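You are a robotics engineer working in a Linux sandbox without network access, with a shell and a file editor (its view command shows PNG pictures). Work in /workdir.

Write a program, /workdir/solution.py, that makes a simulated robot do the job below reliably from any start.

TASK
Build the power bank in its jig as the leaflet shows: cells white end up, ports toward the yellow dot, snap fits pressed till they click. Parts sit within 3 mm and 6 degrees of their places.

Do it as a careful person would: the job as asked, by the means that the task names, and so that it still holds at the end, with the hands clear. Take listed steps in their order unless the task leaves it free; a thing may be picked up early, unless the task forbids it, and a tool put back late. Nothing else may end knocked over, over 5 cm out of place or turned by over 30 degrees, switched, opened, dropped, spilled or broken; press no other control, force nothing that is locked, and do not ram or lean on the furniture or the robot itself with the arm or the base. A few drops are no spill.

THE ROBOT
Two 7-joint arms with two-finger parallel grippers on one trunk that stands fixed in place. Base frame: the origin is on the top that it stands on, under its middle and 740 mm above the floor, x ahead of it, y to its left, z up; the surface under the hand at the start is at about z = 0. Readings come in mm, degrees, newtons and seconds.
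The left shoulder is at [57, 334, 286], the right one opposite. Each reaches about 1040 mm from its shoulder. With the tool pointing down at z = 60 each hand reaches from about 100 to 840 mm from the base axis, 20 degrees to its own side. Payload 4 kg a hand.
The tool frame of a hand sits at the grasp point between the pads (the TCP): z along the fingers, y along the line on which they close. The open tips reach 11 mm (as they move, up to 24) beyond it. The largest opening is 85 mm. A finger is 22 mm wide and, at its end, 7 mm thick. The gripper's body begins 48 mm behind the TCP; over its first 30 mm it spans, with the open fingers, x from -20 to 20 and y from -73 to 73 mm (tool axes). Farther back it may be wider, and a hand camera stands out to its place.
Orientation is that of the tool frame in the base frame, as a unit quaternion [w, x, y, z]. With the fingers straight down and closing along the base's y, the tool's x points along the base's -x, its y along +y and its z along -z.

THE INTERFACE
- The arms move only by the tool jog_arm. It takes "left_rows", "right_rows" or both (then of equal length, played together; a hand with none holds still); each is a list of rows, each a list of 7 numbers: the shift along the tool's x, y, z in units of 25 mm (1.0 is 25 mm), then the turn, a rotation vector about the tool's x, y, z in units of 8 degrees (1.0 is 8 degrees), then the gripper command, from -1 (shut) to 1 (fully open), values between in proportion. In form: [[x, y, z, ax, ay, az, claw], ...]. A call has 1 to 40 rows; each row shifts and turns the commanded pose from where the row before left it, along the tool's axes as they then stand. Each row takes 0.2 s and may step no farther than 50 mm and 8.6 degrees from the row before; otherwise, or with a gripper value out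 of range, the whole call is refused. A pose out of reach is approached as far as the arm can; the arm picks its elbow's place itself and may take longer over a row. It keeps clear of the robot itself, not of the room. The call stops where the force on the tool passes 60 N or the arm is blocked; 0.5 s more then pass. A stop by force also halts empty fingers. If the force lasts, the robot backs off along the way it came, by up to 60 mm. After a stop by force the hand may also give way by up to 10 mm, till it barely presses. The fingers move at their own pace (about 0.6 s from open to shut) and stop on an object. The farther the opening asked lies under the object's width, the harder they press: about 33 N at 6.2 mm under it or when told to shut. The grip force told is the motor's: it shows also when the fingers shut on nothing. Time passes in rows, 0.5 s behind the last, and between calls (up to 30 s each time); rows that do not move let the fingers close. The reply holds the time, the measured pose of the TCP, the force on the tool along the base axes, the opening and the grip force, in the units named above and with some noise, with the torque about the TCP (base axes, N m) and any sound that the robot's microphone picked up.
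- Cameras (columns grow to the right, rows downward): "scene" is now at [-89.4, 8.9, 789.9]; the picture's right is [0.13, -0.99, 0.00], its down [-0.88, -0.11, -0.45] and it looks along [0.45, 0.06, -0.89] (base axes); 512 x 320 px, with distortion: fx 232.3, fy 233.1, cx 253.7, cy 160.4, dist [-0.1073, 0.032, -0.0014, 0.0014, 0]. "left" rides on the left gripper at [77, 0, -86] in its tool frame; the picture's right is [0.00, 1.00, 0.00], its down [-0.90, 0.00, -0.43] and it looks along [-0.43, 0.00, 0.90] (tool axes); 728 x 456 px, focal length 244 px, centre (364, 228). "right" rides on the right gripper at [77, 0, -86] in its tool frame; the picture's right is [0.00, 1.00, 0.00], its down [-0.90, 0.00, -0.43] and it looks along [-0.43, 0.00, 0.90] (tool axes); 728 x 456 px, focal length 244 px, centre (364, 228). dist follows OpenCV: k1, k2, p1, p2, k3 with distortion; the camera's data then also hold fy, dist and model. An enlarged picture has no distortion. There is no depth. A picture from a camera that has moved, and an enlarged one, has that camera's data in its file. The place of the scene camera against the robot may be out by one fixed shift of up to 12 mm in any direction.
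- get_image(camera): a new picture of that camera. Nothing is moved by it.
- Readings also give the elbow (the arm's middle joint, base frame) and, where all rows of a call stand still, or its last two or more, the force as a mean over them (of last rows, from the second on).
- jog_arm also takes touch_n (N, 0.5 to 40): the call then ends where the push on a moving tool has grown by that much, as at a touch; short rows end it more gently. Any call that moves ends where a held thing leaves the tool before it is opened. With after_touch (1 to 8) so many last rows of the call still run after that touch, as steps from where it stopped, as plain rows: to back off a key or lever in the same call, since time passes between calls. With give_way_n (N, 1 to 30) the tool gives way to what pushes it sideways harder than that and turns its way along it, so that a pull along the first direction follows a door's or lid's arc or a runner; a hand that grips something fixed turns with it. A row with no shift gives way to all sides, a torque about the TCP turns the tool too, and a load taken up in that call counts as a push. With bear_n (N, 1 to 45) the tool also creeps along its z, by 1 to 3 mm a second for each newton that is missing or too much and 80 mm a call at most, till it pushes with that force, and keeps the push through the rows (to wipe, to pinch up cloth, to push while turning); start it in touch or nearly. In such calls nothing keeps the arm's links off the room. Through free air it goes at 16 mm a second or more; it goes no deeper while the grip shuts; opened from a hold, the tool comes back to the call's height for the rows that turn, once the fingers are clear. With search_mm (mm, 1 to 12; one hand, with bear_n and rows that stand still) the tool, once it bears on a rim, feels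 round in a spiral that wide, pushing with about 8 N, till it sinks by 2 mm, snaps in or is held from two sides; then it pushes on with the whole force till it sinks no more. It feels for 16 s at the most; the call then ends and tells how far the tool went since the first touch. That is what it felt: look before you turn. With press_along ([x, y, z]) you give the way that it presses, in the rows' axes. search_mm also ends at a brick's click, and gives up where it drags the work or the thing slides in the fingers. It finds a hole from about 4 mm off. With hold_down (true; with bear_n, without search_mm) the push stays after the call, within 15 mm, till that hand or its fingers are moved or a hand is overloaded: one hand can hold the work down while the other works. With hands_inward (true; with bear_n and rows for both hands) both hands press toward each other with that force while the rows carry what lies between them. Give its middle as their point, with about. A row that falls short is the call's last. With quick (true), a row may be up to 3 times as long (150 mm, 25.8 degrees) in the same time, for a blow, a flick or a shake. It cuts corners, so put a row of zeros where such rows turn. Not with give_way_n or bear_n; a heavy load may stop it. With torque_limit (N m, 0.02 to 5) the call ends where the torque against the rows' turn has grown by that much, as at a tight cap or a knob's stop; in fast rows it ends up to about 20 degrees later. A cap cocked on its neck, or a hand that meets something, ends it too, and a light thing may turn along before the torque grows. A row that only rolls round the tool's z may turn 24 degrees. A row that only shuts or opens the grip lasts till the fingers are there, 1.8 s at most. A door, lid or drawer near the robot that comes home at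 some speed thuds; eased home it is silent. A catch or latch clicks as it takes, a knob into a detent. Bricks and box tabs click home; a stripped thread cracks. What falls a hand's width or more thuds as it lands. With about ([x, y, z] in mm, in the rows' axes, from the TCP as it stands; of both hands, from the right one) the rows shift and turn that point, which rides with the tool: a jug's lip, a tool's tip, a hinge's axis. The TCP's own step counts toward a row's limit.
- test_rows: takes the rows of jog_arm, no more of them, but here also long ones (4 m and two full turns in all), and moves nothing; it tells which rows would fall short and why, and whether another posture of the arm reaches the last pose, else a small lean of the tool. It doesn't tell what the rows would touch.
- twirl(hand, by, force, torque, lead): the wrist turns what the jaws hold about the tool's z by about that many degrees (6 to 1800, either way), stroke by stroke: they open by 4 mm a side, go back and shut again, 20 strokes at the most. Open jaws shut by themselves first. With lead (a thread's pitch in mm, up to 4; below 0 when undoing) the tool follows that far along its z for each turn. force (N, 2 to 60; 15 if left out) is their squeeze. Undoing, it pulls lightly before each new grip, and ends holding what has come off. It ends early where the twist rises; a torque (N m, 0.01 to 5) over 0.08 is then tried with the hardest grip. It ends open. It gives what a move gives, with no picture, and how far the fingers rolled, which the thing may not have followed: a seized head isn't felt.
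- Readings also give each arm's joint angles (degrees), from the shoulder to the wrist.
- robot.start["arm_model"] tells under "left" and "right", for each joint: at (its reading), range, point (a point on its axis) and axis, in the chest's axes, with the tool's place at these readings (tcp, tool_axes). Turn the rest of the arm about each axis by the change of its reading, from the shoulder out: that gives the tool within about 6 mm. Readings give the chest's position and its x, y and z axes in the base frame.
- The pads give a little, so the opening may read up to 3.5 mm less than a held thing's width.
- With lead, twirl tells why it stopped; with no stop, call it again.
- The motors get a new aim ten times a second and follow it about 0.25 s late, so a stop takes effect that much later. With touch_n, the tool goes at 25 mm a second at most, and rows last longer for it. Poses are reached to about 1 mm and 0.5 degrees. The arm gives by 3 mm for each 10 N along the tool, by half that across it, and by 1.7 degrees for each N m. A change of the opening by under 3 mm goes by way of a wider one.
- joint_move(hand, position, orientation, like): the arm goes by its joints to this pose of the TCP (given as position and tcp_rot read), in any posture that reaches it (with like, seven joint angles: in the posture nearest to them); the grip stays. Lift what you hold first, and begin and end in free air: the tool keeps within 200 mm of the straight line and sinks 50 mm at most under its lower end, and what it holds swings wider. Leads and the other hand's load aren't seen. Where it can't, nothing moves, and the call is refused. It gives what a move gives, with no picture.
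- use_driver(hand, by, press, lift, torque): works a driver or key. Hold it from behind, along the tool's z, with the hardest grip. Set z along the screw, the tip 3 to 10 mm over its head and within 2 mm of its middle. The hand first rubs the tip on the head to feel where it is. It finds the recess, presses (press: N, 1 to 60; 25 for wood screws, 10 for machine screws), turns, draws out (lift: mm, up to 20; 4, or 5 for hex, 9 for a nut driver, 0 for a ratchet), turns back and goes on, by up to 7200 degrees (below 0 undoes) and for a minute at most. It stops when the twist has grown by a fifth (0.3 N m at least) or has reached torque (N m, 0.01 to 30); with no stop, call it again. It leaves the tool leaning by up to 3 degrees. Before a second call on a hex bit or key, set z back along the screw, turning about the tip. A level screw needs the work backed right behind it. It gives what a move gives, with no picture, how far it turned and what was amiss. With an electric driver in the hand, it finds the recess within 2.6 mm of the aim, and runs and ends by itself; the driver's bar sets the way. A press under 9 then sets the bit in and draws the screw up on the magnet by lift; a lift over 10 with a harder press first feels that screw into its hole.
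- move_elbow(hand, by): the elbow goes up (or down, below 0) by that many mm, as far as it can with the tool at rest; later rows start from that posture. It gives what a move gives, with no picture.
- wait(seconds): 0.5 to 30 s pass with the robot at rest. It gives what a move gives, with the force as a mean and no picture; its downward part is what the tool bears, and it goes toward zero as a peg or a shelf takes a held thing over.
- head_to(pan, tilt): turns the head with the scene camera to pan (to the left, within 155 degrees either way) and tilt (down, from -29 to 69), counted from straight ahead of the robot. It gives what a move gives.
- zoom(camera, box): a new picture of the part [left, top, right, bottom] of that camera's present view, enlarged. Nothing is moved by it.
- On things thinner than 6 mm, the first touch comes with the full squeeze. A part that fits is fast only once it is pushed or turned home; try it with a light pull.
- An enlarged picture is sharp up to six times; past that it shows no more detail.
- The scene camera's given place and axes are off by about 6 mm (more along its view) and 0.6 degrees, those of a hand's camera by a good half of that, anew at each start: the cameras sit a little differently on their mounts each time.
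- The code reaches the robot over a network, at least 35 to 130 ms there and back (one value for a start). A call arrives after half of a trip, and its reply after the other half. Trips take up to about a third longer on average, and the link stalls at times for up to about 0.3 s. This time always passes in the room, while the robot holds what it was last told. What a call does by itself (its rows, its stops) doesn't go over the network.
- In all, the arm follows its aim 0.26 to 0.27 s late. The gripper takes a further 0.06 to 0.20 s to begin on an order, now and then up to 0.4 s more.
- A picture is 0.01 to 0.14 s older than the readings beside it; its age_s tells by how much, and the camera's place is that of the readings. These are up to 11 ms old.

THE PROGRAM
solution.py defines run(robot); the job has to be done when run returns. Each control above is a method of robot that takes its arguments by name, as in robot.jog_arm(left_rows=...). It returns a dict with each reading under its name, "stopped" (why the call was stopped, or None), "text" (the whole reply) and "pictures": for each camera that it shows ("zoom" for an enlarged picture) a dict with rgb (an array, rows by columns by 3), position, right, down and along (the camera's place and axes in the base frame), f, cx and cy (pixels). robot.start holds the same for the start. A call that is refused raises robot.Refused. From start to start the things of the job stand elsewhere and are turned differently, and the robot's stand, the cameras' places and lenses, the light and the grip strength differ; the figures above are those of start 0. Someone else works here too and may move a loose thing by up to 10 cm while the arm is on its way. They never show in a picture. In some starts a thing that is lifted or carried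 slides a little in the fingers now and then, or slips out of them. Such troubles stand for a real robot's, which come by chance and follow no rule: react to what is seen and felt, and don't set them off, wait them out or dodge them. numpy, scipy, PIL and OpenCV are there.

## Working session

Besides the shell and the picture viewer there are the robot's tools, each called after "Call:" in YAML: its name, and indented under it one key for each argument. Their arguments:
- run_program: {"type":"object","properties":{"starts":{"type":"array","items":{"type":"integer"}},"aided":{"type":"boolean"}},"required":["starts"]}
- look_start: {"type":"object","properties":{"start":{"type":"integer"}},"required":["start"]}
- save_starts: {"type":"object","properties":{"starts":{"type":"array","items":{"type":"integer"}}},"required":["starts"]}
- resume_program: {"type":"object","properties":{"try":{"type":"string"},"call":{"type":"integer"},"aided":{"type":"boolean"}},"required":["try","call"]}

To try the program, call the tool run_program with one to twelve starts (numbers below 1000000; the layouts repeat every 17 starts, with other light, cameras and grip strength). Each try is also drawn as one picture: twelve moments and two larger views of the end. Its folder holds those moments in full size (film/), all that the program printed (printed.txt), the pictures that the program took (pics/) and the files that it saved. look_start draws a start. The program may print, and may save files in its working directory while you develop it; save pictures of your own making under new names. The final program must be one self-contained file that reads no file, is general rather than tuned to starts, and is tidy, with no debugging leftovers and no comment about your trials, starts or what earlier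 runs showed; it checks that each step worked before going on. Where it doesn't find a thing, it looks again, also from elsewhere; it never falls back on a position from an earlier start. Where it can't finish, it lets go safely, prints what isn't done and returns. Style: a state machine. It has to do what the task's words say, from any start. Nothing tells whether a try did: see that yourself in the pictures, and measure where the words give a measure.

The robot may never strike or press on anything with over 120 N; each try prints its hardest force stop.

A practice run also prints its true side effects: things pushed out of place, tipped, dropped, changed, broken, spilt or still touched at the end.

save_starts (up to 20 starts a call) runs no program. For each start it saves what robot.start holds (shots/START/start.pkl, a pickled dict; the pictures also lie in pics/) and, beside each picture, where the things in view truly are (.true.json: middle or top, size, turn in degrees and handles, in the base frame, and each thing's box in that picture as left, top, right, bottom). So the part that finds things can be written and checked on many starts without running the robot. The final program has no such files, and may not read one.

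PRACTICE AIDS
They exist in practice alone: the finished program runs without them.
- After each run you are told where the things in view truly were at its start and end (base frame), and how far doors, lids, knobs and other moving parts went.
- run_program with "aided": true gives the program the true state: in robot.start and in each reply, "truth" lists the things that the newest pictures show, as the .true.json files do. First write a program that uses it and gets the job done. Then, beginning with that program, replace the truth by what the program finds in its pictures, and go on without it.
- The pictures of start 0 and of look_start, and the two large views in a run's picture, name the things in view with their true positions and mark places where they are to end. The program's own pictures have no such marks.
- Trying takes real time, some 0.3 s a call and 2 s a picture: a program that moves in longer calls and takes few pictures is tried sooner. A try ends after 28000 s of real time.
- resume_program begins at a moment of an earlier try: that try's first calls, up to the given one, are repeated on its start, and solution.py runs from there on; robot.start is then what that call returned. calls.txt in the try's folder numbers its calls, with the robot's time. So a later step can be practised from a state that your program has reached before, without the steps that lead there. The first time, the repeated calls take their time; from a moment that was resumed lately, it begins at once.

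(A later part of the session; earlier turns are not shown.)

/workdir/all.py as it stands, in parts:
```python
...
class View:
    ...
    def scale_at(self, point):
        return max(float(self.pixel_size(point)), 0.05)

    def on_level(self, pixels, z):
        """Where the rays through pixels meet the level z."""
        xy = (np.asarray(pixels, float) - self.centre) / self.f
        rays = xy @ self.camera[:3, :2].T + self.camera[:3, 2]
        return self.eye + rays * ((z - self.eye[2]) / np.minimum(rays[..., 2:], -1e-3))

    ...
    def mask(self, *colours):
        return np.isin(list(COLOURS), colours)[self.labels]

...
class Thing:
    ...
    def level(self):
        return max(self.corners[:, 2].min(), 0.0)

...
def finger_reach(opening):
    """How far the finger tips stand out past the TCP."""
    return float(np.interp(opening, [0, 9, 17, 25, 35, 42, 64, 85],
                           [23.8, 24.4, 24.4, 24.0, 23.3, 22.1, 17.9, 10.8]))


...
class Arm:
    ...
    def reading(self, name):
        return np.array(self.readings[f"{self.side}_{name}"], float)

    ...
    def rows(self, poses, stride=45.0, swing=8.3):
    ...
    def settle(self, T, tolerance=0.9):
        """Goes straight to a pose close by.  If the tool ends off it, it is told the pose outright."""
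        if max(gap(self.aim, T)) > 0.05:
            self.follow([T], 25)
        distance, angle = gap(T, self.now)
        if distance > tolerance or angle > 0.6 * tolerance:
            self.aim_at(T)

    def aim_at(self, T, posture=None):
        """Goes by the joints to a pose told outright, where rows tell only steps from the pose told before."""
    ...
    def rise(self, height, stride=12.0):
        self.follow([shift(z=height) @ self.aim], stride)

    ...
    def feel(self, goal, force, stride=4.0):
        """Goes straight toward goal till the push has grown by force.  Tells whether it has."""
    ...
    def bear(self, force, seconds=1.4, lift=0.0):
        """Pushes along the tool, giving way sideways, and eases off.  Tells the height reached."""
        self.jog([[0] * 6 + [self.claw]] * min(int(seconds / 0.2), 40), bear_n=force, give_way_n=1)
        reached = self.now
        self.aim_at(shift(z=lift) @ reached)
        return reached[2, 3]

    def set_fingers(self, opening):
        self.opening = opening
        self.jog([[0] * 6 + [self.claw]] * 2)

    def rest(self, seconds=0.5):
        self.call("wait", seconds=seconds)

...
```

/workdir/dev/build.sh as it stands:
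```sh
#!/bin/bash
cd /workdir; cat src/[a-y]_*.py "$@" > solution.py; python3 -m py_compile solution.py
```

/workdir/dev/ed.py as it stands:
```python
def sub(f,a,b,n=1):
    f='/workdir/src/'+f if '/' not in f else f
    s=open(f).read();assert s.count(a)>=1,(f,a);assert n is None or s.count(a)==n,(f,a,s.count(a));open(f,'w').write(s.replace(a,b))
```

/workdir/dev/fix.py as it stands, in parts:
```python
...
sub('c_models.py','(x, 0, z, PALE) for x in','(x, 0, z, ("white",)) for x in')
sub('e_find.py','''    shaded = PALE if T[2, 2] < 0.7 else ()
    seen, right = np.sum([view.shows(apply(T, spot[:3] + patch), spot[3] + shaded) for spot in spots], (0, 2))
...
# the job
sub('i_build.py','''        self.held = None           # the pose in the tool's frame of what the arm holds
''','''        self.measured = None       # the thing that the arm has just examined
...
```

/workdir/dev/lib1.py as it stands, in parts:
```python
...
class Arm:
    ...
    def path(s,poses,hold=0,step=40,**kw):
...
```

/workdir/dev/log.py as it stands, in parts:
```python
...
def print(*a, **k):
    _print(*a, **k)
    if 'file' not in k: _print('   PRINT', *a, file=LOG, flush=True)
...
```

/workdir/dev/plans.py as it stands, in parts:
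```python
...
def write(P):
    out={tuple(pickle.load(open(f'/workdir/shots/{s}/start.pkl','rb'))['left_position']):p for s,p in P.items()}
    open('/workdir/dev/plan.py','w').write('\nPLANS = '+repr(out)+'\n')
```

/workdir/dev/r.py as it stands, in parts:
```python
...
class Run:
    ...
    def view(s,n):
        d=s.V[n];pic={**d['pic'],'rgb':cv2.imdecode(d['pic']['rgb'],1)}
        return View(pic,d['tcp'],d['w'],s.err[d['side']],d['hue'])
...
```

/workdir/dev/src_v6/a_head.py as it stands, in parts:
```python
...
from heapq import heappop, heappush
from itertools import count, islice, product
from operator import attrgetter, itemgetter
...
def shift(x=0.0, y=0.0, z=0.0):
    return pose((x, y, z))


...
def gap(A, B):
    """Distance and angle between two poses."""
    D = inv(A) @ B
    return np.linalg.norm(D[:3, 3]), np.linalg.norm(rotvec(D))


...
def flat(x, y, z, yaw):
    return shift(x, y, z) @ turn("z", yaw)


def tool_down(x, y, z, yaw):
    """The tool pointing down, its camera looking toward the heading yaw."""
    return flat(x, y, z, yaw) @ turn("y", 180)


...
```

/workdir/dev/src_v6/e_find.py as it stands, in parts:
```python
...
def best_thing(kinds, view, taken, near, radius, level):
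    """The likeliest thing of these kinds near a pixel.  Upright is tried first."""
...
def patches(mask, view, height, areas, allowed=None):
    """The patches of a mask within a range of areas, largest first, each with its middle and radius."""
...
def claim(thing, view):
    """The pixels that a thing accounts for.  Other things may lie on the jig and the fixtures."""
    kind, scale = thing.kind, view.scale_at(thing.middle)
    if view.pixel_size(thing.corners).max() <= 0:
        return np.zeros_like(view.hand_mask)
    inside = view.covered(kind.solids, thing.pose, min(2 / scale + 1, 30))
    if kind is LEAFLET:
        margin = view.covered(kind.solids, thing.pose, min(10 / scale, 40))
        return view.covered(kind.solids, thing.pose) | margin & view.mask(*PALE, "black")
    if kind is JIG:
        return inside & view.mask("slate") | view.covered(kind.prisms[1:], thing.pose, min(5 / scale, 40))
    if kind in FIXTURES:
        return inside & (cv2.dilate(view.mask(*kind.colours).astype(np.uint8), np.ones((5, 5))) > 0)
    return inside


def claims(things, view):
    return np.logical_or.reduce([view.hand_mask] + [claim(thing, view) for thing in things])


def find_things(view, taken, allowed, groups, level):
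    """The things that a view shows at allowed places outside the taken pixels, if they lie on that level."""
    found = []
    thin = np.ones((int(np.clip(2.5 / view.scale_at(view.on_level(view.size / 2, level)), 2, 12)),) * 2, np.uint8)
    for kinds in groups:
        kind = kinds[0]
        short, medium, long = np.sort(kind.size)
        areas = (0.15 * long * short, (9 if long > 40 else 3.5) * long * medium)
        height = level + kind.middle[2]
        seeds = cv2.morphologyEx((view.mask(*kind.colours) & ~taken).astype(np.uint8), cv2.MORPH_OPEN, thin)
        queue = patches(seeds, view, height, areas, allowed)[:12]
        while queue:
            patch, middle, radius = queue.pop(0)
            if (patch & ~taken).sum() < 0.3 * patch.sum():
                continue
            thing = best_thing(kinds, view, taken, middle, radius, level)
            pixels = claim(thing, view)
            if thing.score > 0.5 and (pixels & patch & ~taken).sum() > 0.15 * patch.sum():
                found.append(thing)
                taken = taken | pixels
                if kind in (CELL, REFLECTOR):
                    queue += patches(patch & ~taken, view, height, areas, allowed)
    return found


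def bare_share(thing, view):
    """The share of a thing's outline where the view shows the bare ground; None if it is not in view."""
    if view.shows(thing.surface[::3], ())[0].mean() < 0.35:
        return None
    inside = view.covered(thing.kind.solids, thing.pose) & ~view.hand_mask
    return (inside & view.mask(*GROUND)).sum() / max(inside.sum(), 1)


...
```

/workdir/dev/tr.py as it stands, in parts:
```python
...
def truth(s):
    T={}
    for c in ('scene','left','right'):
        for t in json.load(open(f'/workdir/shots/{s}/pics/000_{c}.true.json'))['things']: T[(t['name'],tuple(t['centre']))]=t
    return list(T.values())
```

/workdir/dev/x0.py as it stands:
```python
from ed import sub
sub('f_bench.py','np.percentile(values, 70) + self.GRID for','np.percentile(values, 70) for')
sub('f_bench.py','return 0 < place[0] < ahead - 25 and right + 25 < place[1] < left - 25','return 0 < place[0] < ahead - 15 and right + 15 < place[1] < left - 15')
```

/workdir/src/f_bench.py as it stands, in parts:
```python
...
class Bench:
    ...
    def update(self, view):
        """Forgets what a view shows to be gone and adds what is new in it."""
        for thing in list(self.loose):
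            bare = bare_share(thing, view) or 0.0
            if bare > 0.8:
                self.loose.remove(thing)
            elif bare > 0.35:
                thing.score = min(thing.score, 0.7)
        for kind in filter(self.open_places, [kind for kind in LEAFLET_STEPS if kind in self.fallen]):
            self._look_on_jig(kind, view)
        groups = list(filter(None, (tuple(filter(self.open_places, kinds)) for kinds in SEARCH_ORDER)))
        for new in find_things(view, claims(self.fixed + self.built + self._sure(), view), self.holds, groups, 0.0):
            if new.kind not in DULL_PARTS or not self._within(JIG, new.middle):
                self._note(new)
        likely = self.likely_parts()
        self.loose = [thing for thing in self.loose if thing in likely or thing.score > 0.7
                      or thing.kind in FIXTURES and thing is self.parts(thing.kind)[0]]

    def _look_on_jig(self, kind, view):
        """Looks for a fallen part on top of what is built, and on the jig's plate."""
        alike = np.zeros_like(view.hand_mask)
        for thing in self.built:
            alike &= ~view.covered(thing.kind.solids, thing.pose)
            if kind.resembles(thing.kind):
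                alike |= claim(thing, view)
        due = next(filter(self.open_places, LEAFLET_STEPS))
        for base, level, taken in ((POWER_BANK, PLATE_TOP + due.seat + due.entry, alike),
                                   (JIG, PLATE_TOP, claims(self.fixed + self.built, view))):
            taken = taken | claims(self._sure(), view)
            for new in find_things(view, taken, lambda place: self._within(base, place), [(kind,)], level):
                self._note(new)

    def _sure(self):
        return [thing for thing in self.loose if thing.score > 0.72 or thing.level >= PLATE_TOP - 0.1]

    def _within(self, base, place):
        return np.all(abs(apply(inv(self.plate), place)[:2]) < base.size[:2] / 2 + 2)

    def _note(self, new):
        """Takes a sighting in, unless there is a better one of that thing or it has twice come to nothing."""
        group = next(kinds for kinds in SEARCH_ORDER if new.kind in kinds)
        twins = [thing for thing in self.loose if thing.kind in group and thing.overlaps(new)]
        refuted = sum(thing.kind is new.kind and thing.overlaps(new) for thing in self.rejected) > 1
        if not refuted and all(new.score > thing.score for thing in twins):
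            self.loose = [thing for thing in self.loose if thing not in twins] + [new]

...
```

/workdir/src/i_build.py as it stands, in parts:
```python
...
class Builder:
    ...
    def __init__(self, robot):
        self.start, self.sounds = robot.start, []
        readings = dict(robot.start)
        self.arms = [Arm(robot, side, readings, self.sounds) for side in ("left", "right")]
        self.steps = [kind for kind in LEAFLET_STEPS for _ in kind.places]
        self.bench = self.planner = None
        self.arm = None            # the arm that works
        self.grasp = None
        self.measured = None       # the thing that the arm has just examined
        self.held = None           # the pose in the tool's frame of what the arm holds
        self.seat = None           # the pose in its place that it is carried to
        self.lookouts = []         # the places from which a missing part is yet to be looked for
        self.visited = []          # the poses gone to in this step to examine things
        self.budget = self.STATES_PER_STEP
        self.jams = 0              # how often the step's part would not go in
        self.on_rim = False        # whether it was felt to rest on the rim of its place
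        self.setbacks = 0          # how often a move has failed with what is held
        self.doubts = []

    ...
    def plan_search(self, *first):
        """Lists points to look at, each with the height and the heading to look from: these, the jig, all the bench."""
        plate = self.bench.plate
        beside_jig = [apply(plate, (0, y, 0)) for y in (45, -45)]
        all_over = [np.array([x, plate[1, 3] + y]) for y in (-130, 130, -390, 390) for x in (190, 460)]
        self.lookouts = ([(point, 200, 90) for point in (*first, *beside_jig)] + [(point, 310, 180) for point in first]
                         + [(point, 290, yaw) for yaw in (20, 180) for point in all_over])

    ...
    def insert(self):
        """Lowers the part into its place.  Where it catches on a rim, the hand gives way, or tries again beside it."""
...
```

View /tmp/m.png

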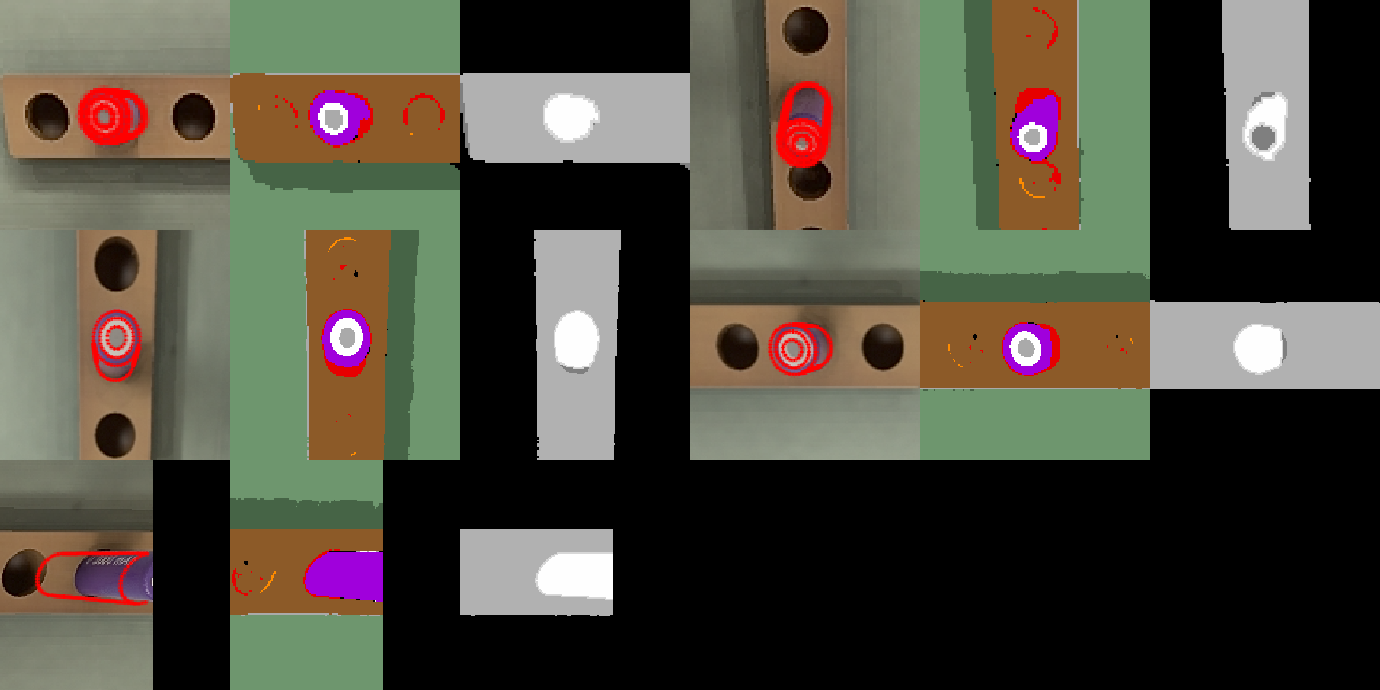

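```bash
cd /workdir; python3 - <<'E'
import sys; sys.path.insert(0,'dev')
from ed import sub
s=open('src/e_find.py').read()
a=s.index('def find_things');b=s.index('def bare_share')
s=s[:a]+'''def find_things(view, taken, allowed, kinds, level):
    """The things of some like kinds that a view shows at allowed places outside the taken pixels, lying on a level."""
    kind, found = kinds[0], []
    short, medium, long = np.sort(kind.size)
    areas = (0.15 * long * short, (9 if long > 40 else 3.5) * long * medium)
    height = level + kind.middle[2]
    seeds = view.mask(*kind.colours)
    if kind is CELL:      # from above it shows as a thin ring
        seeds, areas = ndimage.binary_fill_holes(seeds), (0.4 * short ** 2, areas[1])
    thin = np.ones((int(np.clip(2.5 / view.scale_at(view.on_level(view.size / 2, level)), 2, 12)),) * 2, np.uint8)
    seeds = cv2.morphologyEx((seeds & ~taken).astype(np.uint8), cv2.MORPH_OPEN, thin)
    queue = patches(seeds, view, height, areas, allowed)[:12]
    while queue:
        patch, middle, radius = queue.pop(0)
        if (patch & ~taken).sum() < 0.3 * patch.sum():
            continue
        thing = best_thing(kinds, view, taken, middle, radius, level)
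        pixels = claim(thing, view)
        if thing.score > 0.5 and (pixels & patch & ~taken).sum() > 0.15 * patch.sum():
            found.append(thing)
            taken = taken | pixels
            if kind in (CELL, REFLECTOR):
                queue += patches(patch & ~taken, view, height, areas, allowed)
    return found


'''+s[b:]
open('src/e_find.py','w').write(s)
sub('e_find.py','''        return inside & (cv2.dilate(view.mask(*kind.colours).astype(np.uint8), np.ones((5, 5))) > 0)
''','''        coloured = cv2.dilate(view.mask(*kind.colours).astype(np.uint8), np.ones((5, 5))) > 0
        return inside & coloured & ~view.mask(*CELL.colours)
''')
sub('f_bench.py','''        groups = list(filter(None, (tuple(filter(self.open_places, kinds)) for kinds in SEARCH_ORDER)))
        for new in find_things(view, claims(self.fixed + self.built + self._sure(), view), self.holds, groups, 0.0):
            if new.kind not in DULL_PARTS or not self._within(JIG, new.middle):
                self._note(new)
''','''        taken = claims(self.fixed + self.built + [thing for thing in self._sure() if thing.kind not in DULL_PARTS], view)
        for kinds in filter(None, [tuple(filter(self.open_places, kinds)) for kinds in SEARCH_ORDER]):
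            dull = kinds[0] in DULL_PARTS
            found = find_things(view, taken | claims(self._sure() if dull else [], view), self.holds, kinds, 0.0)
            taken |= claims(found, view)
            for new in found:
                if not dull or not self._within(JIG, new.middle):
                    self._note(new)
''')
sub('f_bench.py','self._within(base, place), [(kind,)], level)','self._within(base, place), (kind,), level)')
sub('i_build.py','''        all_over = [np.array([x, plate[1, 3] + y]) for y in (-130, 130, -390, 390) for x in (190, 460)]
''','''        middle = (0, plate[1, 3]) + next(self.search_shifts)
        all_over = [middle + (x, y) for y in (-130, 130, -390, 390) for x in (190, 460)]
''')
sub('i_build.py','''        self.visited = []          # the poses''','''        self.search_shifts = cycle(np.array([(0, 0), (-40, 80), (40, -80)]))
        self.visited = []          # the poses''')
E
grep -n "import" src/a_head.py; grep -n "find_things" dev/*.py src/*.py | cut -c1-120
cat > dev/exp.py <<'E'


def run(robot):
    np.set_printoptions(precision=2, suppress=True, linewidth=200)
    sounds = []
    arm = Arm(robot, "right", dict(robot.start), sounds)
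    old = arm.call
    def call(c, **k):
        r = old(c, **k)
        print(c, {a: b for a, b in k.items() if a in ('touch_n', 'bear_n')}, arm.now[:3, 3], 'w', arm.width, 'F', arm.reading('force'), 'M', arm.reading('moment'), r.get('heard'), (r.get('stopped') or '')[:40])
        if r.get('heard'): print('   TEXT', [l for l in r['text'].split('\n') if 'heard' in l.lower() or 'pop' in l or 'snap' in l])
        return r
    arm.call = call
    plate = flat(380.05, -169.95, 12, 90.05)
    def near(x, z): return min((plate @ tool_down(x, 0, z, yaw) for yaw in (0, 180)), key=lambda T: gap(arm.aim, T)[1])
    def pull(h, force=6):
        print('PULL', h)
        arm.set_fingers(42)
        grip = near(0, 96.1 + 4.5 + finger_reach(27.9))
        arm.settle(shift(z=10) @ grip); arm.settle(grip); arm.set_fingers(0); arm.rest(0.6)
        stopped = arm.feel(shift(z=h) @ grip, force, 0.4); arm.rest(0.6)
        print('   held back' if stopped else '   came free')
        if stopped: arm.settle(grip)
        else: arm.feel(shift(z=-1) @ grip, 3, 0.8)
        arm.set_fingers(38); arm.rise(13)
    def press(force):
        print('PRESS', force)
        home = near(6, 106.1 + finger_reach(0)); arm.set_fingers(0)
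        arm.settle(shift(z=6) @ home); arm.feel(shift(z=-3) @ home, 2, 0.6); print('   felt', arm.now[2, 3] - home[2, 3])
        print('   proud', arm.bear(force, lift=7) - home[2, 3])
    pull(3); press(24); pull(5); press(24); pull(8); press(24); pull(5)
E
sed -i 's/from itertools import count, islice/from itertools import count, cycle, islice/' src/a_head.py; dev/build.sh dev/exp.py; grep -n "itertools" solution.py
```

```text
5:import re
6:from copy import copy
7:from dataclasses import dataclass, replace
8:from enum import Enum
9:from functools import cached_property
10:from heapq import heappop, heappush
11:from itertools import count, islice, product
12:from operator import attrgetter, itemgetter
14:import cv2
15:import numpy as np
16:from scipy import ndimage
17:from scipy.optimize import least_squares
18:from scipy.spatial import cKDTree
19:from scipy.spatial.transform import Rotation
dev/x.py:6:    f=find_things(v,tk,lambda p:np.linalg.norm(p[:2]-P[:2])<60,[(CELL,)],0.)
src/e_find.py:152:def find_things(view, taken, allowed, kinds, level):
src/f_bench.py:122:            found = find_things(view, taken | claims(self._sure() if dull else [], view), self.holds,
src/f_bench.py:142:            for new in find_things(view, taken, lambda place: self._within(base, place), (kind,), lev
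11:from itertools import count, cycle, islice, product
```

Call:
resume_program:
  try: "029_start112"
  call: 491

```text
start 112: the program ran to its end; ended at 958 s after 60 calls; force stops 0; side effects: none; picture: runs/030_start112/film.png
truly, at the start (base frame, mm): purple cell middle [445.0, 245.0, 33.0], turned -130.0 degrees; purple cell middle [348.0, 35.0, 33.0], turned 136.0 degrees; purple cell middle [400.0, -27.0, 33.0], turned -146.0 degrees; purple cell middle [406.0, 44.0, 33.0], turned -80.0 degrees; purple cell middle [434.0, -204.0, 33.0], turned 137.0 degrees; purple cell middle [484.0, -215.0, 33.0], turned 21.0 degrees; red cell holder middle [216.0, 21.0, 9.0], turned 91.0 degrees; white bottom cap middle [162.0, -151.0, 7.0], turned -96.0 degrees; black cell holder middle [295.0, 219.0, 13.0], turned 96.0 degrees; charge board middle [356.0, -353.0, 7.0], turned -96.0 degrees; torch reflector middle [221.0, -294.0, 6.0], turned 52.0 degrees; teal sleeve middle [523.0, -459.0, 46.0], turned -57.0 degrees; white top cap middle [370.0, -534.0, 5.0], turned 86.0 degrees; orange button middle [487.0, -134.0, 5.0], turned -80.0 degrees; yellow torch lens middle [270.0, -277.0, 5.0], turned -5.0 degrees; dust stopper middle [329.0, -194.0, 5.0], turned 103.0 degrees
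truly, at the end (base frame, mm): purple cell middle [380.0, -119.0, 60.0], turned 163.0 degrees; purple cell middle [380.0, -180.0, 60.0], turned 159.0 degrees; purple cell middle [380.0, -159.0, 60.0], turned -123.0 degrees; purple cell middle [380.0, -201.0, 60.0], turned -35.0 degrees; purple cell middle [380.0, -139.0, 60.0], turned -155.0 degrees; purple cell middle [380.0, -221.0, 60.0], turned 88.0 degrees; white bottom cap middle [380.0, -170.0, 19.0], turned -90.0 degrees; charge board middle [380.0, -170.0, 104.0], turned -90.0 degrees; torch reflector middle [380.0, -210.0, 104.0], turned 97.0 degrees; teal sleeve middle [380.0, -170.0, 66.0], turned 90.0 degrees; white top cap middle [380.0, -170.0, 116.0], turned -89.0 degrees; orange button middle [487.0, -134.0, 5.0], turned -80.0 degrees; yellow torch lens middle [270.0, -277.0, 5.0], turned -5.0 degrees; dust stopper middle [209.0, -190.0, 7.0], turned 111.0 degrees; dust stopper middle [290.0, -24.0, 5.0], turned 180.0 degrees; power bank leaflet middle [630.0, -121.0, 133.0], turned -90.0 degrees
[-0.01  0.01 -0.02] None 
jog_arm {} [ 380.6 -170.   146.3] w 42.4 F [-0.4 -0.5  0. ] M [0.01 0.02 0.01] None 
jog_arm {} [ 381.  -169.9  136.5] w 42.4 F [-0.3  0.3 -0.3] M [-0.02  0.02  0.03] None 
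joint_move {} [ 380.2 -169.8  136.5] w 42.4 F [0.1 0.3 0. ] M [-0.01  0.03 -0.01] None 
jog_arm {} [ 380.1 -169.7  136.4] w 27.9 F [0.4 0.5 1.5] M [-0.02  0.04  0.02] None 
wait {} [ 380.1 -169.7  136.4] w 27.9 F [ 0.8 -0.7  0.5] M [0.04 0.06 0.02] None 
jog_arm {'touch_n': 6} [ 379.4 -170.   144.1] w 27.9 F [-0.1  0.8 -1.8] M [0.06 0.01 0.02] None 
wait {} [ 379.5 -170.   144.2] w 27.9 F [-0.5  0.3 -1.7] M [0.02 0.   0.  ] None 
   came free
jog_arm {'touch_n': 3} [ 379.9 -170.   137.2] w 27.9 F [-0.3  0.6  1.6] M [-0.01  0.04 -0.01] None 
jog_arm {} [ 379.9 -170.1  135.1] w 38.6 F [ 1.  -0.4  0.5] M [ 0.01  0.02 -0.01] None 
jog_arm {} [ 379.9 -171.1  149.2] w 38.6 F [-0.7 -0.3  0.8] M [ 0.01 -0.01  0.02] None 
PRESS 24
jog_arm {} [ 379.9 -171.   149.3] w 0.0 F [ 0.7 -0.4  0.2] M [-0.03  0.01 -0.03] None 
jog_arm {} [ 380.8 -164.3  147.7] w 0.0 F [-0.1  0.3 -0.4] M [-0.03 -0.03  0.01] None 
jog_arm {'touch_n': 2} [ 380.4 -164.4  144.4] w 0.0 F [-0.4 -0.2  0.4] M [0.01 0.01 0.  ] None stopped in row 9 (right hand): the force
   felt 2.5
jog_arm {'bear_n': 24} [ 380.8 -164.   143.2] w 0.0 F [-0.5 -0.8 23.3] M [-0.02  0.1  -0.01] None 
joint_move {} [ 380.9 -163.7  149.9] w 0.0 F [ 0.2  1.8 -0.8] M [0.01 0.   0.  ] None 
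   proud 1.299999999999983
PULL 5
jog_arm {} [ 381.1 -163.7  149.9] w 42.7 F [0.6 0.2 0.3] M [-0.03  0.    0.04] None 
jog_arm {} [ 380.6 -170.4  146.5] w 42.7 F [-0.2  0.6 -0.2] M [-0.02  0.   -0.04] None 
jog_arm {} [ 380.4 -171.   137. ] w 42.7 F [-0.4 -0.1 -0.1] M [0.02 0.   0.  ] None 
joint_move {} [ 380.4 -170.2  136.1] w 42.7 F [-1.  -0.5  0.1] M [ 0.02 -0.01 -0.04] None 
jog_arm {} [ 380.4 -170.1  136.1] w 27.9 F [-0.3  0.   0.3] M [0.   0.03 0.03] None 
wait {} [ 380.4 -170.2  136.1] w 27.9 F [ 0.3 -0.2  0.1] M [ 0.   -0.03  0.02] None 
jog_arm {'touch_n': 6} [ 380.3 -170.2  140.7] w 27.9 F [-0.5 -0.3 -0.9] M [ 0.02 -0.02  0.05] None 
wait {} [ 380.3 -170.2  140.7] w 27.9 F [-0.4 -0.6 -1.1] M [0.01 0.04 0.  ] None 
   came free
jog_arm {'touch_n': 3} [ 380.4 -170.3  136.8] w 27.9 F [-0.6  0.4  1.4] M [0.02 0.03 0.01] None stopped in row 8 (right hand): the force
jog_arm {} [ 380.4 -170.3  136.7] w 38.3 F [-0.2  0.  -0.3] M [ 0.01 -0.04 -0.01] None 
jog_arm {} [ 380.6 -170.4  149.5] w 38.3 F [-0.2  0.5  0.3] M [-0.03  0.    0.04] None
```

```bash
cd /workdir; ls runs | tail -3; sed 's/  */ /g' runs/030_start112/printed.txt | cut -c1-150; git status 2>/dev/null | head -3; grep -n "search_shifts" src/*.py
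```

```text
029_start115
029_start116
030_start112
PULL 3
jog_arm {} [ 379.9 -164.1 148.6] w 41.9 F [0. 0.5 0.2] M [-0.01 0.01 0. ] None 
jog_arm {} [ 379.9 -169.6 147.5] w 41.9 F [ 0.1 -0.2 -0.4] M [0.01 0.05 0. ] None 
joint_move {} [ 379.9 -170.3 146.1] w 41.9 F [-0.2 -0.3 0.2] M [-0.01 0.03 0. ] None 
jog_arm {} [ 379.3 -169.7 136.2] w 41.9 F [ 0. -0.1 0.3] M [-0.03 0. -0.02] None 
jog_arm {} [ 379.5 -169.7 136.6] w 27.9 F [-1.1 -0.3 0.9] M [-0.03 0.04 -0.01] None 
wait {} [ 379.5 -169.7 136.6] w 27.9 F [0.6 0.8 1.6] M [-0.03 0.06 -0.03] None 
jog_arm {'touch_n': 6} [ 379.4 -170.4 139. ] w 27.9 F [ 0.2 0.4 -1.3] M [-0.03 0.02 0.01] None 
wait {} [ 379.5 -170.3 139. ] w 27.9 F [ 0.4 -0.7 -1.6] M [0.01 0.02 0. ] None 
 came free
jog_arm {'touch_n': 3} [ 379.6 -170.1 136.6] w 27.9 F [-0.8 0.2 -1.5] M [ 0. 0. -0.03] None stopped in row 6 (right hand): the force
jog_arm {} [ 379.8 -170.1 137.8] w 38.2 F [-0.7 0.5 -0.3] M [ 0.02 0.01 -0.01] None 
jog_arm {} [ 379.5 -169.9 150.5] w 38.2 F [-0.1 -0.4 0.1] M [-0.01 -0.02 -0.03] None 
PRESS 24
jog_arm {} [ 379.5 -169.9 150.4] w 0.0 F [-0.3 0.1 -0.6] M [-0.03 0.04 0.01] None 
jog_arm {} [ 379.6 -163.9 149.5] w 0.0 F [-0.3 0.3 0.1] M [-0.04 0.04 0.01] None 
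joint_move {} [ 379.9 -164.1 148.2] w 0.0 F [-0.5 1.1 0.2] M [ 0. -0.03 -0.01] None 
jog_arm {'touch_n': 2} [ 380.5 -164. 143.4] w 0.0 F [0.8 0.3 0.8] M [0.02 0.01 0.03] None stopped in row 9 (right hand): the force
 felt 1.5
jog_arm {'bear_n': 24} [ 381.2 -163.7 143.1] w 0.0 F [-1. -0.6 23.2] M [-0.02 0.1 0.02] None 
joint_move {} [ 381.3 -163.9 150. ] w 0.0 F [-0.5 0.3 0.1] M [-0.01 0.02 0. ] None 
 proud 1.1999999999999886
PULL 5
jog_arm {} [ 381.3 -163.8 150. ] w 41.7 F [-0.2 0.1 0.3] M [ 0.02 0.02 -0.02] None 
jog_arm {} [ 379.2 -169.9 146.5] w 41.7 F [ 0.5 0.3 -1.1] M [-0.01 0.02 -0.03] None 
jog_arm {} [ 379.7 -169.6 136.9] w 41.7 F [ 0.7 0.2 -1.1] M [-0.03 -0.02 0.02] None 
jog_arm {} [ 379.8 -169.6 136.9] w 27.9 F [-0.2 0.4 1.3] M [0. 0. 0.] None 
wait {} [ 379.8 -169.6 136.9] w 27.9 F [ 0.4 -0.2 -0.2] M [ 0.01 0. -0.02] None 
jog_arm {'touch_n': 6} [ 380.2 -170.3 141.7] w 27.9 F [-0.3 0.7 -1.4] M [0.04 0.08 0.04] None 
wait {} [ 380.1 -170.3 141.7] w 27.9 F [ 0.4 -0.7 -1.3] M [0.04 0.03 0.04] None 
 came free
jog_arm {'touch_n': 3} [ 380.2 -169.7 138. ] w 27.9 F [ 0.3 -0.1 1.7] M [-0.02 0.04 0.02] None stopped in row 8 (right hand): the force
jog_arm {} [ 380.1 -169.7 138. ] w 38.1 F [ 0. 0.7 -0.7] M [ 0. -0.01 -0.01] None 
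jog_arm {} [ 380.4 -170. 150.7] w 38.1 F [-0.3 0.5 -0.1] M [0.01 0.05 0.01] None 
PRESS 24
jog_arm {} [ 380.4 -170. 150.7] w 0.0 F [ 0.8 0.3 -0.5] M [-0.04 0.01 0. ] None 
jog_arm {} [ 379.3 -163.4 148.3] w 0.0 F [ 0.2 -0.5 -0.6] M [-0.03 -0.02 0.01] None 
joint_move {} [ 380.2 -163.9 148.2] w 0.0 F [-0.2 -0.7 -0.3] M [-0.03 -0.01 -0.02] None 
jog_arm {'touch_n': 2} [ 379.8 -164.2 144.3] w 0.0 F [ 0.1 -0.8 0.7] M [ 0.01 0.02 -0.04] None stopped in row 9 (right hand): the force
 felt 2.4000000000000057
jog_arm {'bear_n': 24} [ 381. -163.6 143.1] w 0.0 F [-0.6 -0.5 23.5] M [-0.04 0.03 -0.01] None 
joint_move {} [ 381.1 -163.5 149.8] w 0.0 F [ 0.5 -0.5 0.9] M [ 0. 0. -0.03] None 
 proud 1.1999999999999886
PULL 8
jog_arm {} [ 381.2 -163.4 150. ] w 42.4 F [0.1 0.1 0.5] M [-0.01 0.01 -0.02] None 
jog_arm {} [ 380.6 -170. 146.3] w 42.4 F [-0.4 -0.5 0. ] M [0.01 0.02 0.01] None 
jog_arm {} [ 381. -169.9 136.5] w 42.4 F [-0.3 0.3 -0.3] M [-0.02 0.02 0.03] None 
joint_move {} [ 380.2 -169.8 136.5] w 42.4 F [0.1 0.3 0. ] M [-0.01 0.03 -0.01] None 
jog_arm {} [ 380.1 -169.7 136.4] w 27.9 F [0.4 0.5 1.5] M [-0.02 0.04 0.02] None 
wait {} [ 380.1 -169.7 136.4] w 27.9 F [ 0.8 -0.7 0.5] M [0.04 0.06 0.02] None 
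jog_arm {'touch_n': 6} [ 379.4 -170. 144.1] w 27.9 F [-0.1 0.8 -1.8] M [0.06 0.01 0.02] None 
wait {} [ 379.5 -170. 144.2] w 27.9 F [-0.5 0.3 -1.7] M [0.02 0. 0. ] None 
 came free
jog_arm {'touch_n': 3} [ 379.9 -170. 137.2] w 27.9 F [-0.3 0.6 1.6] M [-0.01 0.04 -0.01] None 
jog_arm {} [ 379.9 -170.1 135.1] w 38.6 F [ 1. -0.4 0.5] M [ 0.01 0.02 -0.01] None 
jog_arm {} [ 379.9 -171.1 149.2] w 38.6 F [-0.7 -0.3 0.8] M [ 0.01 -0.01 0.02] None 
PRESS 24
jog_arm {} [ 379.9 -171. 149.3] w 0.0 F [ 0.7 -0.4 0.2] M [-0.03 0.01 -0.03] None 
jog_arm {} [ 380.8 -164.3 147.7] w 0.0 F [-0.1 0.3 -0.4] M [-0.03 -0.03 0.01] None 
jog_arm {'touch_n': 2} [ 380.4 -164.4 144.4] w 0.0 F [-0.4 -0.2 0.4] M [0.01 0.01 0. ] None stopped in row 9 (right hand): the force
 felt 2.5
jog_arm {'bear_n': 24} [ 380.8 -164. 143.2] w 0.0 F [-0.5 -0.8 23.3] M [-0.02 0.1 -0.01] None 
joint_move {} [ 380.9 -163.7 149.9] w 0.0 F [ 0.2 1.8 -0.8] M [0.01 0. 0. ] None 
 proud 1.299999999999983
PULL 5
jog_arm {} [ 381.1 -163.7 149.9] w 42.7 F [0.6 0.2 0.3] M [-0.03 0. 0.04] None 
jog_arm {} [ 380.6 -170.4 146.5] w 42.7 F [-0.2 0.6 -0.2] M [-0.02 0. -0.04] None 
jog_arm {} [ 380.4 -171. 137. ] w 42.7 F [-0.4 -0.1 -0.1] M [0.02 0. 0. ] None 
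joint_move {} [ 380.4 -170.2 136.1] w 42.7 F [-1. -0.5 0.1] M [ 0.02 -0.01 -0.04] None 
jog_arm {} [ 380.4 -170.1 136.1] w 27.9 F [-0.3 0. 0.3] M [0. 0.03 0.03] None 
wait {} [ 380.4 -170.2 136.1] w 27.9 F [ 0.3 -0.2 0.1] M [ 0. -0.03 0.02] None 
jog_arm {'touch_n': 6} [ 380.3 -170.2 140.7] w 27.9 F [-0.5 -0.3 -0.9] M [ 0.02 -0.02 0.05] None 
wait {} [ 380.3 -170.2 140.7] w 27.9 F [-0.4 -0.6 -1.1] M [0.01 0.04 0. ] None 
 came free
jog_arm {'touch_n': 3} [ 380.4 -170.3 136.8] w 27.9 F [-0.6 0.4 1.4] M [0.02 0.03 0.01] None stopped in row 8 (right hand): the force
jog_arm {} [ 380.4 -170.3 136.7] w 38.3 F [-0.2 0. -0.3] M [ 0.01 -0.04 -0.01] None 
jog_arm {} [ 380.6 -170.4 149.5] w 38.3 F [-0.2 0.5 0.3] M [-0.03 0. 0.04] None 
src/i_build.py:39:        self.search_shifts = cycle(np.array([(0, 0), (-40, 80), (40, -80)]))
src/i_build.py:226:        middle = (0, plate[1, 3]) + next(self.search_shifts)
```

```bash
cd /workdir; ls -l --time-style=full-iso dev/exp.py runs/030_start112/printed.txt | cut -c30-; python3 - <<'E'
s=open('dev/exp.py').read()
s=s[:s.index('    pull(3);')]+'''    def truth(tag):
        r = robot.get_image(camera="scene"); t = list(r.get('truth') or [])
        r = robot.get_image(camera="right"); t += list(r.get('truth') or [])
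        print('TRUTH', tag, sorted({(x['name'], tuple(x['centre']), x.get('yaw'), x.get('tilt')) for x in t if x['name'].split()[-1] in ('cap', 'sleeve', 'board', 'reflector')}))
    truth('start')
    arm.set_fingers(42)
    grip = near(0, 96.1 + 6 + finger_reach(27.9))
    arm.settle(shift(z=10) @ grip); arm.settle(grip); arm.set_fingers(0); arm.rest(0.6)
    arm.feel(shift(z=12) @ grip, 6, 1); arm.rest(2); truth('lifted 12')
    arm.feel(shift(z=-4) @ grip, 3, 1.3); arm.rest(1); truth('lowered')
    arm.bear(10); truth('borne 10')
    arm.set_fingers(38); arm.rise(13); truth('let go')
    press(24); truth('pressed'); press(40); truth('pressed')
'''
open('dev/exp.py','w').write(s)
E
dev/build.sh dev/exp.py
```

```text
 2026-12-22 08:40:47.578490821 +0000 dev/exp.py
 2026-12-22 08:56:21.410523005 +0000 runs/030_start112/printed.txt
```

Call:
resume_program:
  try: "029_start112"
  call: 491
  aided: true

```text
start 112: the program ran to its end; ended at 912 s after 38 calls; force stops 0; side effects: none; picture: runs/031_start112/film.png
truly, at the start (base frame, mm): purple cell middle [445.0, 245.0, 33.0], turned -130.0 degrees; purple cell middle [348.0, 35.0, 33.0], turned 136.0 degrees; purple cell middle [400.0, -27.0, 33.0], turned -146.0 degrees; purple cell middle [406.0, 44.0, 33.0], turned -80.0 degrees; purple cell middle [434.0, -204.0, 33.0], turned 137.0 degrees; purple cell middle [484.0, -215.0, 33.0], turned 21.0 degrees; red cell holder middle [216.0, 21.0, 9.0], turned 91.0 degrees; white bottom cap middle [162.0, -151.0, 7.0], turned -96.0 degrees; black cell holder middle [295.0, 219.0, 13.0], turned 96.0 degrees; charge board middle [356.0, -353.0, 7.0], turned -96.0 degrees; torch reflector middle [221.0, -294.0, 6.0], turned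 52.0 degrees; teal sleeve middle [523.0, -459.0, 46.0], turned -57.0 degrees; white top cap middle [370.0, -534.0, 5.0], turned 86.0 degrees; orange button middle [487.0, -134.0, 5.0], turned -80.0 degrees; yellow torch lens middle [270.0, -277.0, 5.0], turned -5.0 degrees; dust stopper middle [329.0, -194.0, 5.0], turned 103.0 degrees
truly, at the end (base frame, mm): white bottom cap middle [380.0, -170.0, 19.0], turned -90.0 degrees; charge board middle [380.0, -170.0, 104.0], turned -90.0 degrees; teal sleeve middle [380.0, -170.0, 65.0], turned 90.0 degrees; white top cap middle [380.0, -170.0, 114.0], turned -89.0 degrees; orange button middle [487.0, -134.0, 5.0], turned -80.0 degrees; yellow torch lens middle [270.0, -277.0, 5.0], turned -5.0 degrees; dust stopper middle [209.0, -190.0, 7.0], turned 111.0 degrees; dust stopper middle [290.0, -24.0, 5.0], turned 180.0 degrees; power bank leaflet middle [630.0, -121.0, 133.0], turned -90.0 degrees; board holder leaflet middle [429.0, 650.0, 133.0], turned -90.0 degrees; jaw block middle [190.0, 467.0, 9.0], turned -84.0 degrees
 27.9 F [-0.2  0.4  7.9] M [0.11 0.17 0.  ] None 
joint_move {} [ 380.3 -169.6  138. ] w 27.9 F [ 0.  -1.   1.4] M [0.03 0.01 0.02] None 
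TRUTH borne 10 [('charge board', (380.0, -170.0, 104.0), -90.0, 0), ('teal sleeve', (380.0, -170.0, 65.0), 90.0, 0), ('torch reflector', (380.0, -210.0, 104.0), 97.0, 0), ('white bottom cap', (380.0, -170.0, 19.0), -90.0, 0), ('white top cap', (380.0, -170.0, 114.0), -89.0, 0)]
jog_arm {} [ 380.2 -169.6  138. ] w 38.1 F [-0.3  0.   0. ] M [-0.04  0.   -0.02] None 
jog_arm {} [ 380.  -169.7  151.5] w 38.1 F [ 0.5  0.3 -1. ] M [-0.01 -0.01 -0.03] None 
TRUTH let go [('charge board', (380.0, -170.0, 104.0), -90.0, 0), ('teal sleeve', (380.0, -170.0, 65.0), 90.0, 0), ('torch reflector', (380.0, -210.0, 104.0), 97.0, 0), ('white bottom cap', (380.0, -170.0, 19.0), -90.0, 0), ('white top cap', (380.0, -170.0, 114.0), -89.0, 0)]
PRESS 24
jog_arm {} [ 379.7 -169.6  151.4] w 0.0 F [-0.6 -0.1  0.5] M [ 0.   -0.02  0.  ] None 
jog_arm {} [ 379.9 -164.2  147.7] w 0.0 F [ 0.6  0.  -1.3] M [-0.02  0.03 -0.02] None 
jog_arm {'touch_n': 2} [ 380.5 -163.7  143.3] w 0.0 F [-0.2  0.5  0.9] M [ 0.02 -0.02 -0.04] None stopped in row 10 (right hand): the forc
   felt 1.4000000000000057
jog_arm {'bear_n': 24} [ 380.6 -163.4  143.1] w 0.0 F [-1.3 -0.4 22.8] M [-0.06  0.06  0.  ] None 
joint_move {} [ 380.6 -163.2  149.8] w 0.0 F [ 0.  -0.3 -0.3] M [ 0.01 -0.02  0.01] None 
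   proud 1.1999999999999886
TRUTH pressed [('charge board', (380.0, -170.0, 104.0), -90.0, 0), ('teal sleeve', (380.0, -170.0, 65.0), 90.0, 0), ('torch reflector', (380.0, -210.0, 104.0), 97.0, 0), ('white bottom cap', (380.0, -170.0, 19.0), -90.0, 0), ('white top cap', (380.0, -170.0, 114.0), -89.0, 0)]
PRESS 40
jog_arm {} [ 380.8 -163.3  150. ] w 0.0 F [ 0.1  0.4 -0.2] M [ 0.01 -0.01  0.02] None 
jog_arm {} [ 379.6 -164.2  147.7] w 0.0 F [-0.6  0.7  0. ] M [-0.02 -0.04 -0.01] None 
jog_arm {'touch_n': 2} [ 380.1 -163.8  143.5] w 0.0 F [ 0.3 -0.2 -0.3] M [0.01 0.03 0.  ] None stopped in row 10 (right hand): the forc
   felt 1.5999999999999943
jog_arm {'bear_n': 40} [ 380.3 -163.6  143.2] w 0.0 F [-1.3  0.1 38.1] M [-0.11  0.09  0.02] None 
joint_move {} [ 381.  -163.8  150.1] w 0.0 F [ 0.   0.7 -0.7] M [ 0.01 -0.01 -0.03] None 
   proud 1.299999999999983
TRUTH pressed [('charge board', (380.0, -170.0, 104.0), -90.0, 0), ('teal sleeve', (380.0, -170.0, 65.0), 90.0, 0), ('white bottom cap', (380.0, -170.0, 19.0), -90.0, 0), ('white top cap', (380.0, -170.0, 114.0), -89.0, 0)]
```

```bash
cd /workdir; sed 's/  */ /g' $(ls -d runs/*/ | tail -1)printed.txt | cut -c1-330
```

```text
TRUTH start [('charge board', (380.0, -170.0, 104.0), -90.0, 0), ('teal sleeve', (380.0, -170.0, 65.0), 90.0, 0), ('white bottom cap', (380.0, -170.0, 19.0), -90.0, 0), ('white top cap', (380.0, -169.0, 114.0), -89.0, 0)]
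jog_arm {} [ 380. -163.9 148.7] w 41.7 F [-0.4 -0.7 0.4] M [0.01 0. 0.07] None 
jog_arm {} [ 379.9 -169.4 148.7] w 41.7 F [-1. 0.1 0.1] M [ 0.03 -0.02 0.01] None 
joint_move {} [ 379.8 -169.7 147.6] w 41.7 F [ 0.7 -0.2 0.8] M [ 0.01 -0.03 0. ] None 
jog_arm {} [ 379.6 -169.2 138. ] w 41.7 F [ 0.2 -0.5 0. ] M [-0.01 0.01 0.03] None 
jog_arm {} [ 379.6 -169.2 138. ] w 27.9 F [-0.1 -0.5 -0.2] M [0. 0.05 0.01] None 
wait {} [ 379.6 -169.2 138. ] w 27.9 F [-0.2 -0.1 -0.4] M [0. 0. 0.04] None 
jog_arm {'touch_n': 6} [ 379.3 -169.9 149.4] w 27.9 F [ 0.3 -0.2 -1.5] M [0.03 0.01 0.01] None 
wait {} [ 379.2 -169.9 149.2] w 27.9 F [ 0. 0.6 -1.6] M [ 0. -0.05 0.02] None 
TRUTH lifted 12 [('charge board', (380.0, -170.0, 104.0), -90.0, 0), ('teal sleeve', (380.0, -170.0, 76.0), 90.0, 1), ('white bottom cap', (380.0, -170.0, 19.0), -90.0, 0), ('white top cap', (379.0, -170.0, 126.0), -89.0, 1)]
jog_arm {'touch_n': 3} [ 379.7 -169.8 139.3] w 27.9 F [-0.8 0.9 0.2] M [ 0.05 0.13 -0.02] None stopped in row 12 (right hand): the forc
wait {} [ 379.7 -169.8 139.4] w 27.9 F [-0.6 0.1 -0.4] M [0.01 0.1 0. ] None 
TRUTH lowered [('charge board', (380.0, -170.0, 104.0), -90.0, 0), ('teal sleeve', (380.0, -170.0, 67.0), 90.0, 0), ('torch reflector', (380.0, -210.0, 104.0), 97.0, 0), ('white bottom cap', (380.0, -170.0, 19.0), -90.0, 0), ('white top cap', (380.0, -170.0, 116.0), -89.0, 0)]
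jog_arm {'bear_n': 10} [ 380.2 -169.5 138. ] w 27.9 F [-0.2 0.4 7.9] M [0.11 0.17 0. ] None 
joint_move {} [ 380.3 -169.6 138. ] w 27.9 F [ 0. -1. 1.4] M [0.03 0.01 0.02] None 
TRUTH borne 10 [('charge board', (380.0, -170.0, 104.0), -90.0, 0), ('teal sleeve', (380.0, -170.0, 65.0), 90.0, 0), ('torch reflector', (380.0, -210.0, 104.0), 97.0, 0), ('white bottom cap', (380.0, -170.0, 19.0), -90.0, 0), ('white top cap', (380.0, -170.0, 114.0), -89.0, 0)]
jog_arm {} [ 380.2 -169.6 138. ] w 38.1 F [-0.3 0. 0. ] M [-0.04 0. -0.02] None 
jog_arm {} [ 380. -169.7 151.5] w 38.1 F [ 0.5 0.3 -1. ] M [-0.01 -0.01 -0.03] None 
TRUTH let go [('charge board', (380.0, -170.0, 104.0), -90.0, 0), ('teal sleeve', (380.0, -170.0, 65.0), 90.0, 0), ('torch reflector', (380.0, -210.0, 104.0), 97.0, 0), ('white bottom cap', (380.0, -170.0, 19.0), -90.0, 0), ('white top cap', (380.0, -170.0, 114.0), -89.0, 0)]
PRESS 24
jog_arm {} [ 379.7 -169.6 151.4] w 0.0 F [-0.6 -0.1 0.5] M [ 0. -0.02 0. ] None 
jog_arm {} [ 379.9 -164.2 147.7] w 0.0 F [ 0.6 0. -1.3] M [-0.02 0.03 -0.02] None 
jog_arm {'touch_n': 2} [ 380.5 -163.7 143.3] w 0.0 F [-0.2 0.5 0.9] M [ 0.02 -0.02 -0.04] None stopped in row 10 (right hand): the forc
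 felt 1.4000000000000057
jog_arm {'bear_n': 24} [ 380.6 -163.4 143.1] w 0.0 F [-1.3 -0.4 22.8] M [-0.06 0.06 0. ] None 
joint_move {} [ 380.6 -163.2 149.8] w 0.0 F [ 0. -0.3 -0.3] M [ 0.01 -0.02 0.01] None 
 proud 1.1999999999999886
TRUTH pressed [('charge board', (380.0, -170.0, 104.0), -90.0, 0), ('teal sleeve', (380.0, -170.0, 65.0), 90.0, 0), ('torch reflector', (380.0, -210.0, 104.0), 97.0, 0), ('white bottom cap', (380.0, -170.0, 19.0), -90.0, 0), ('white top cap', (380.0, -170.0, 114.0), -89.0, 0)]
PRESS 40
jog_arm {} [ 380.8 -163.3 150. ] w 0.0 F [ 0.1 0.4 -0.2] M [ 0.01 -0.01 0.02] None 
jog_arm {} [ 379.6 -164.2 147.7] w 0.0 F [-0.6 0.7 0. ] M [-0.02 -0.04 -0.01] None 
jog_arm {'touch_n': 2} [ 380.1 -163.8 143.5] w 0.0 F [ 0.3 -0.2 -0.3] M [0.01 0.03 0. ] None stopped in row 10 (right hand): the forc
 felt 1.5999999999999943
jog_arm {'bear_n': 40} [ 380.3 -163.6 143.2] w 0.0 F [-1.3 0.1 38.1] M [-0.11 0.09 0.02] None 
joint_move {} [ 381. -163.8 150.1] w 0.0 F [ 0. 0.7 -0.7] M [ 0.01 -0.01 -0.03] None 
 proud 1.299999999999983
TRUTH pressed [('charge board', (380.0, -170.0, 104.0), -90.0, 0), ('teal sleeve', (380.0, -170.0, 65.0), 90.0, 0), ('white bottom cap', (380.0, -170.0, 19.0), -90.0, 0), ('white top cap', (380.0, -170.0, 114.0), -89.0, 0)]
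```

```bash
cd /workdir; python3 - <<'E'
s=open('dev/exp.py').read()
s=s[:s.index("    truth('start')")]+'''    arm.set_fingers(42)
    grip = near(0, 99.2 - 18 + finger_reach(27.9))
    arm.settle(shift(z=30) @ grip); arm.settle(grip); arm.set_fingers(0); arm.rest(0.6)
    def snapped(): return sounds.count('snap') > sounds.count('pop')
    def resnap():
        for h in (0, 3, 8, 25):
            print('RESNAP', h)
            arm.settle(grip)
            if h: arm.feel(shift(z=h) @ grip, 6, 2); arm.feel(shift(z=-4) @ grip, 3, 1.3)
            if not snapped(): arm.bear(12)
            if not snapped(): arm.bear(24)
            if snapped(): return True
    for name, way, steps in (('x', (1, 0, 0), 14), ('y', (0, 1, 0), 14), ('z', (0, 0, 1), 14), ('-x', (-1, 0, 0), 14)):
        if not resnap(): break
        arm.set_fingers(37); arm.aim_at(grip); arm.set_fingers(0); arm.rest(0.6)
        print('LOAD', name)
        for k in range(1, steps):
            T = shift(*np.array(way) * (0.6 if name != 'z' else 1.0) * k) @ grip
            arm.jog(arm.rows([T]) + [[0] * 6 + [arm.claw]] * 3); arm.aim = T
            if not snapped(): break
        arm.aim_at(shift(z=1.5) @ grip)
    arm.set_fingers(38); arm.rise(40)
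'''
open('dev/exp.py','w').write(s)
E
dev/build.sh dev/exp.py
```

```text
(no output)
```

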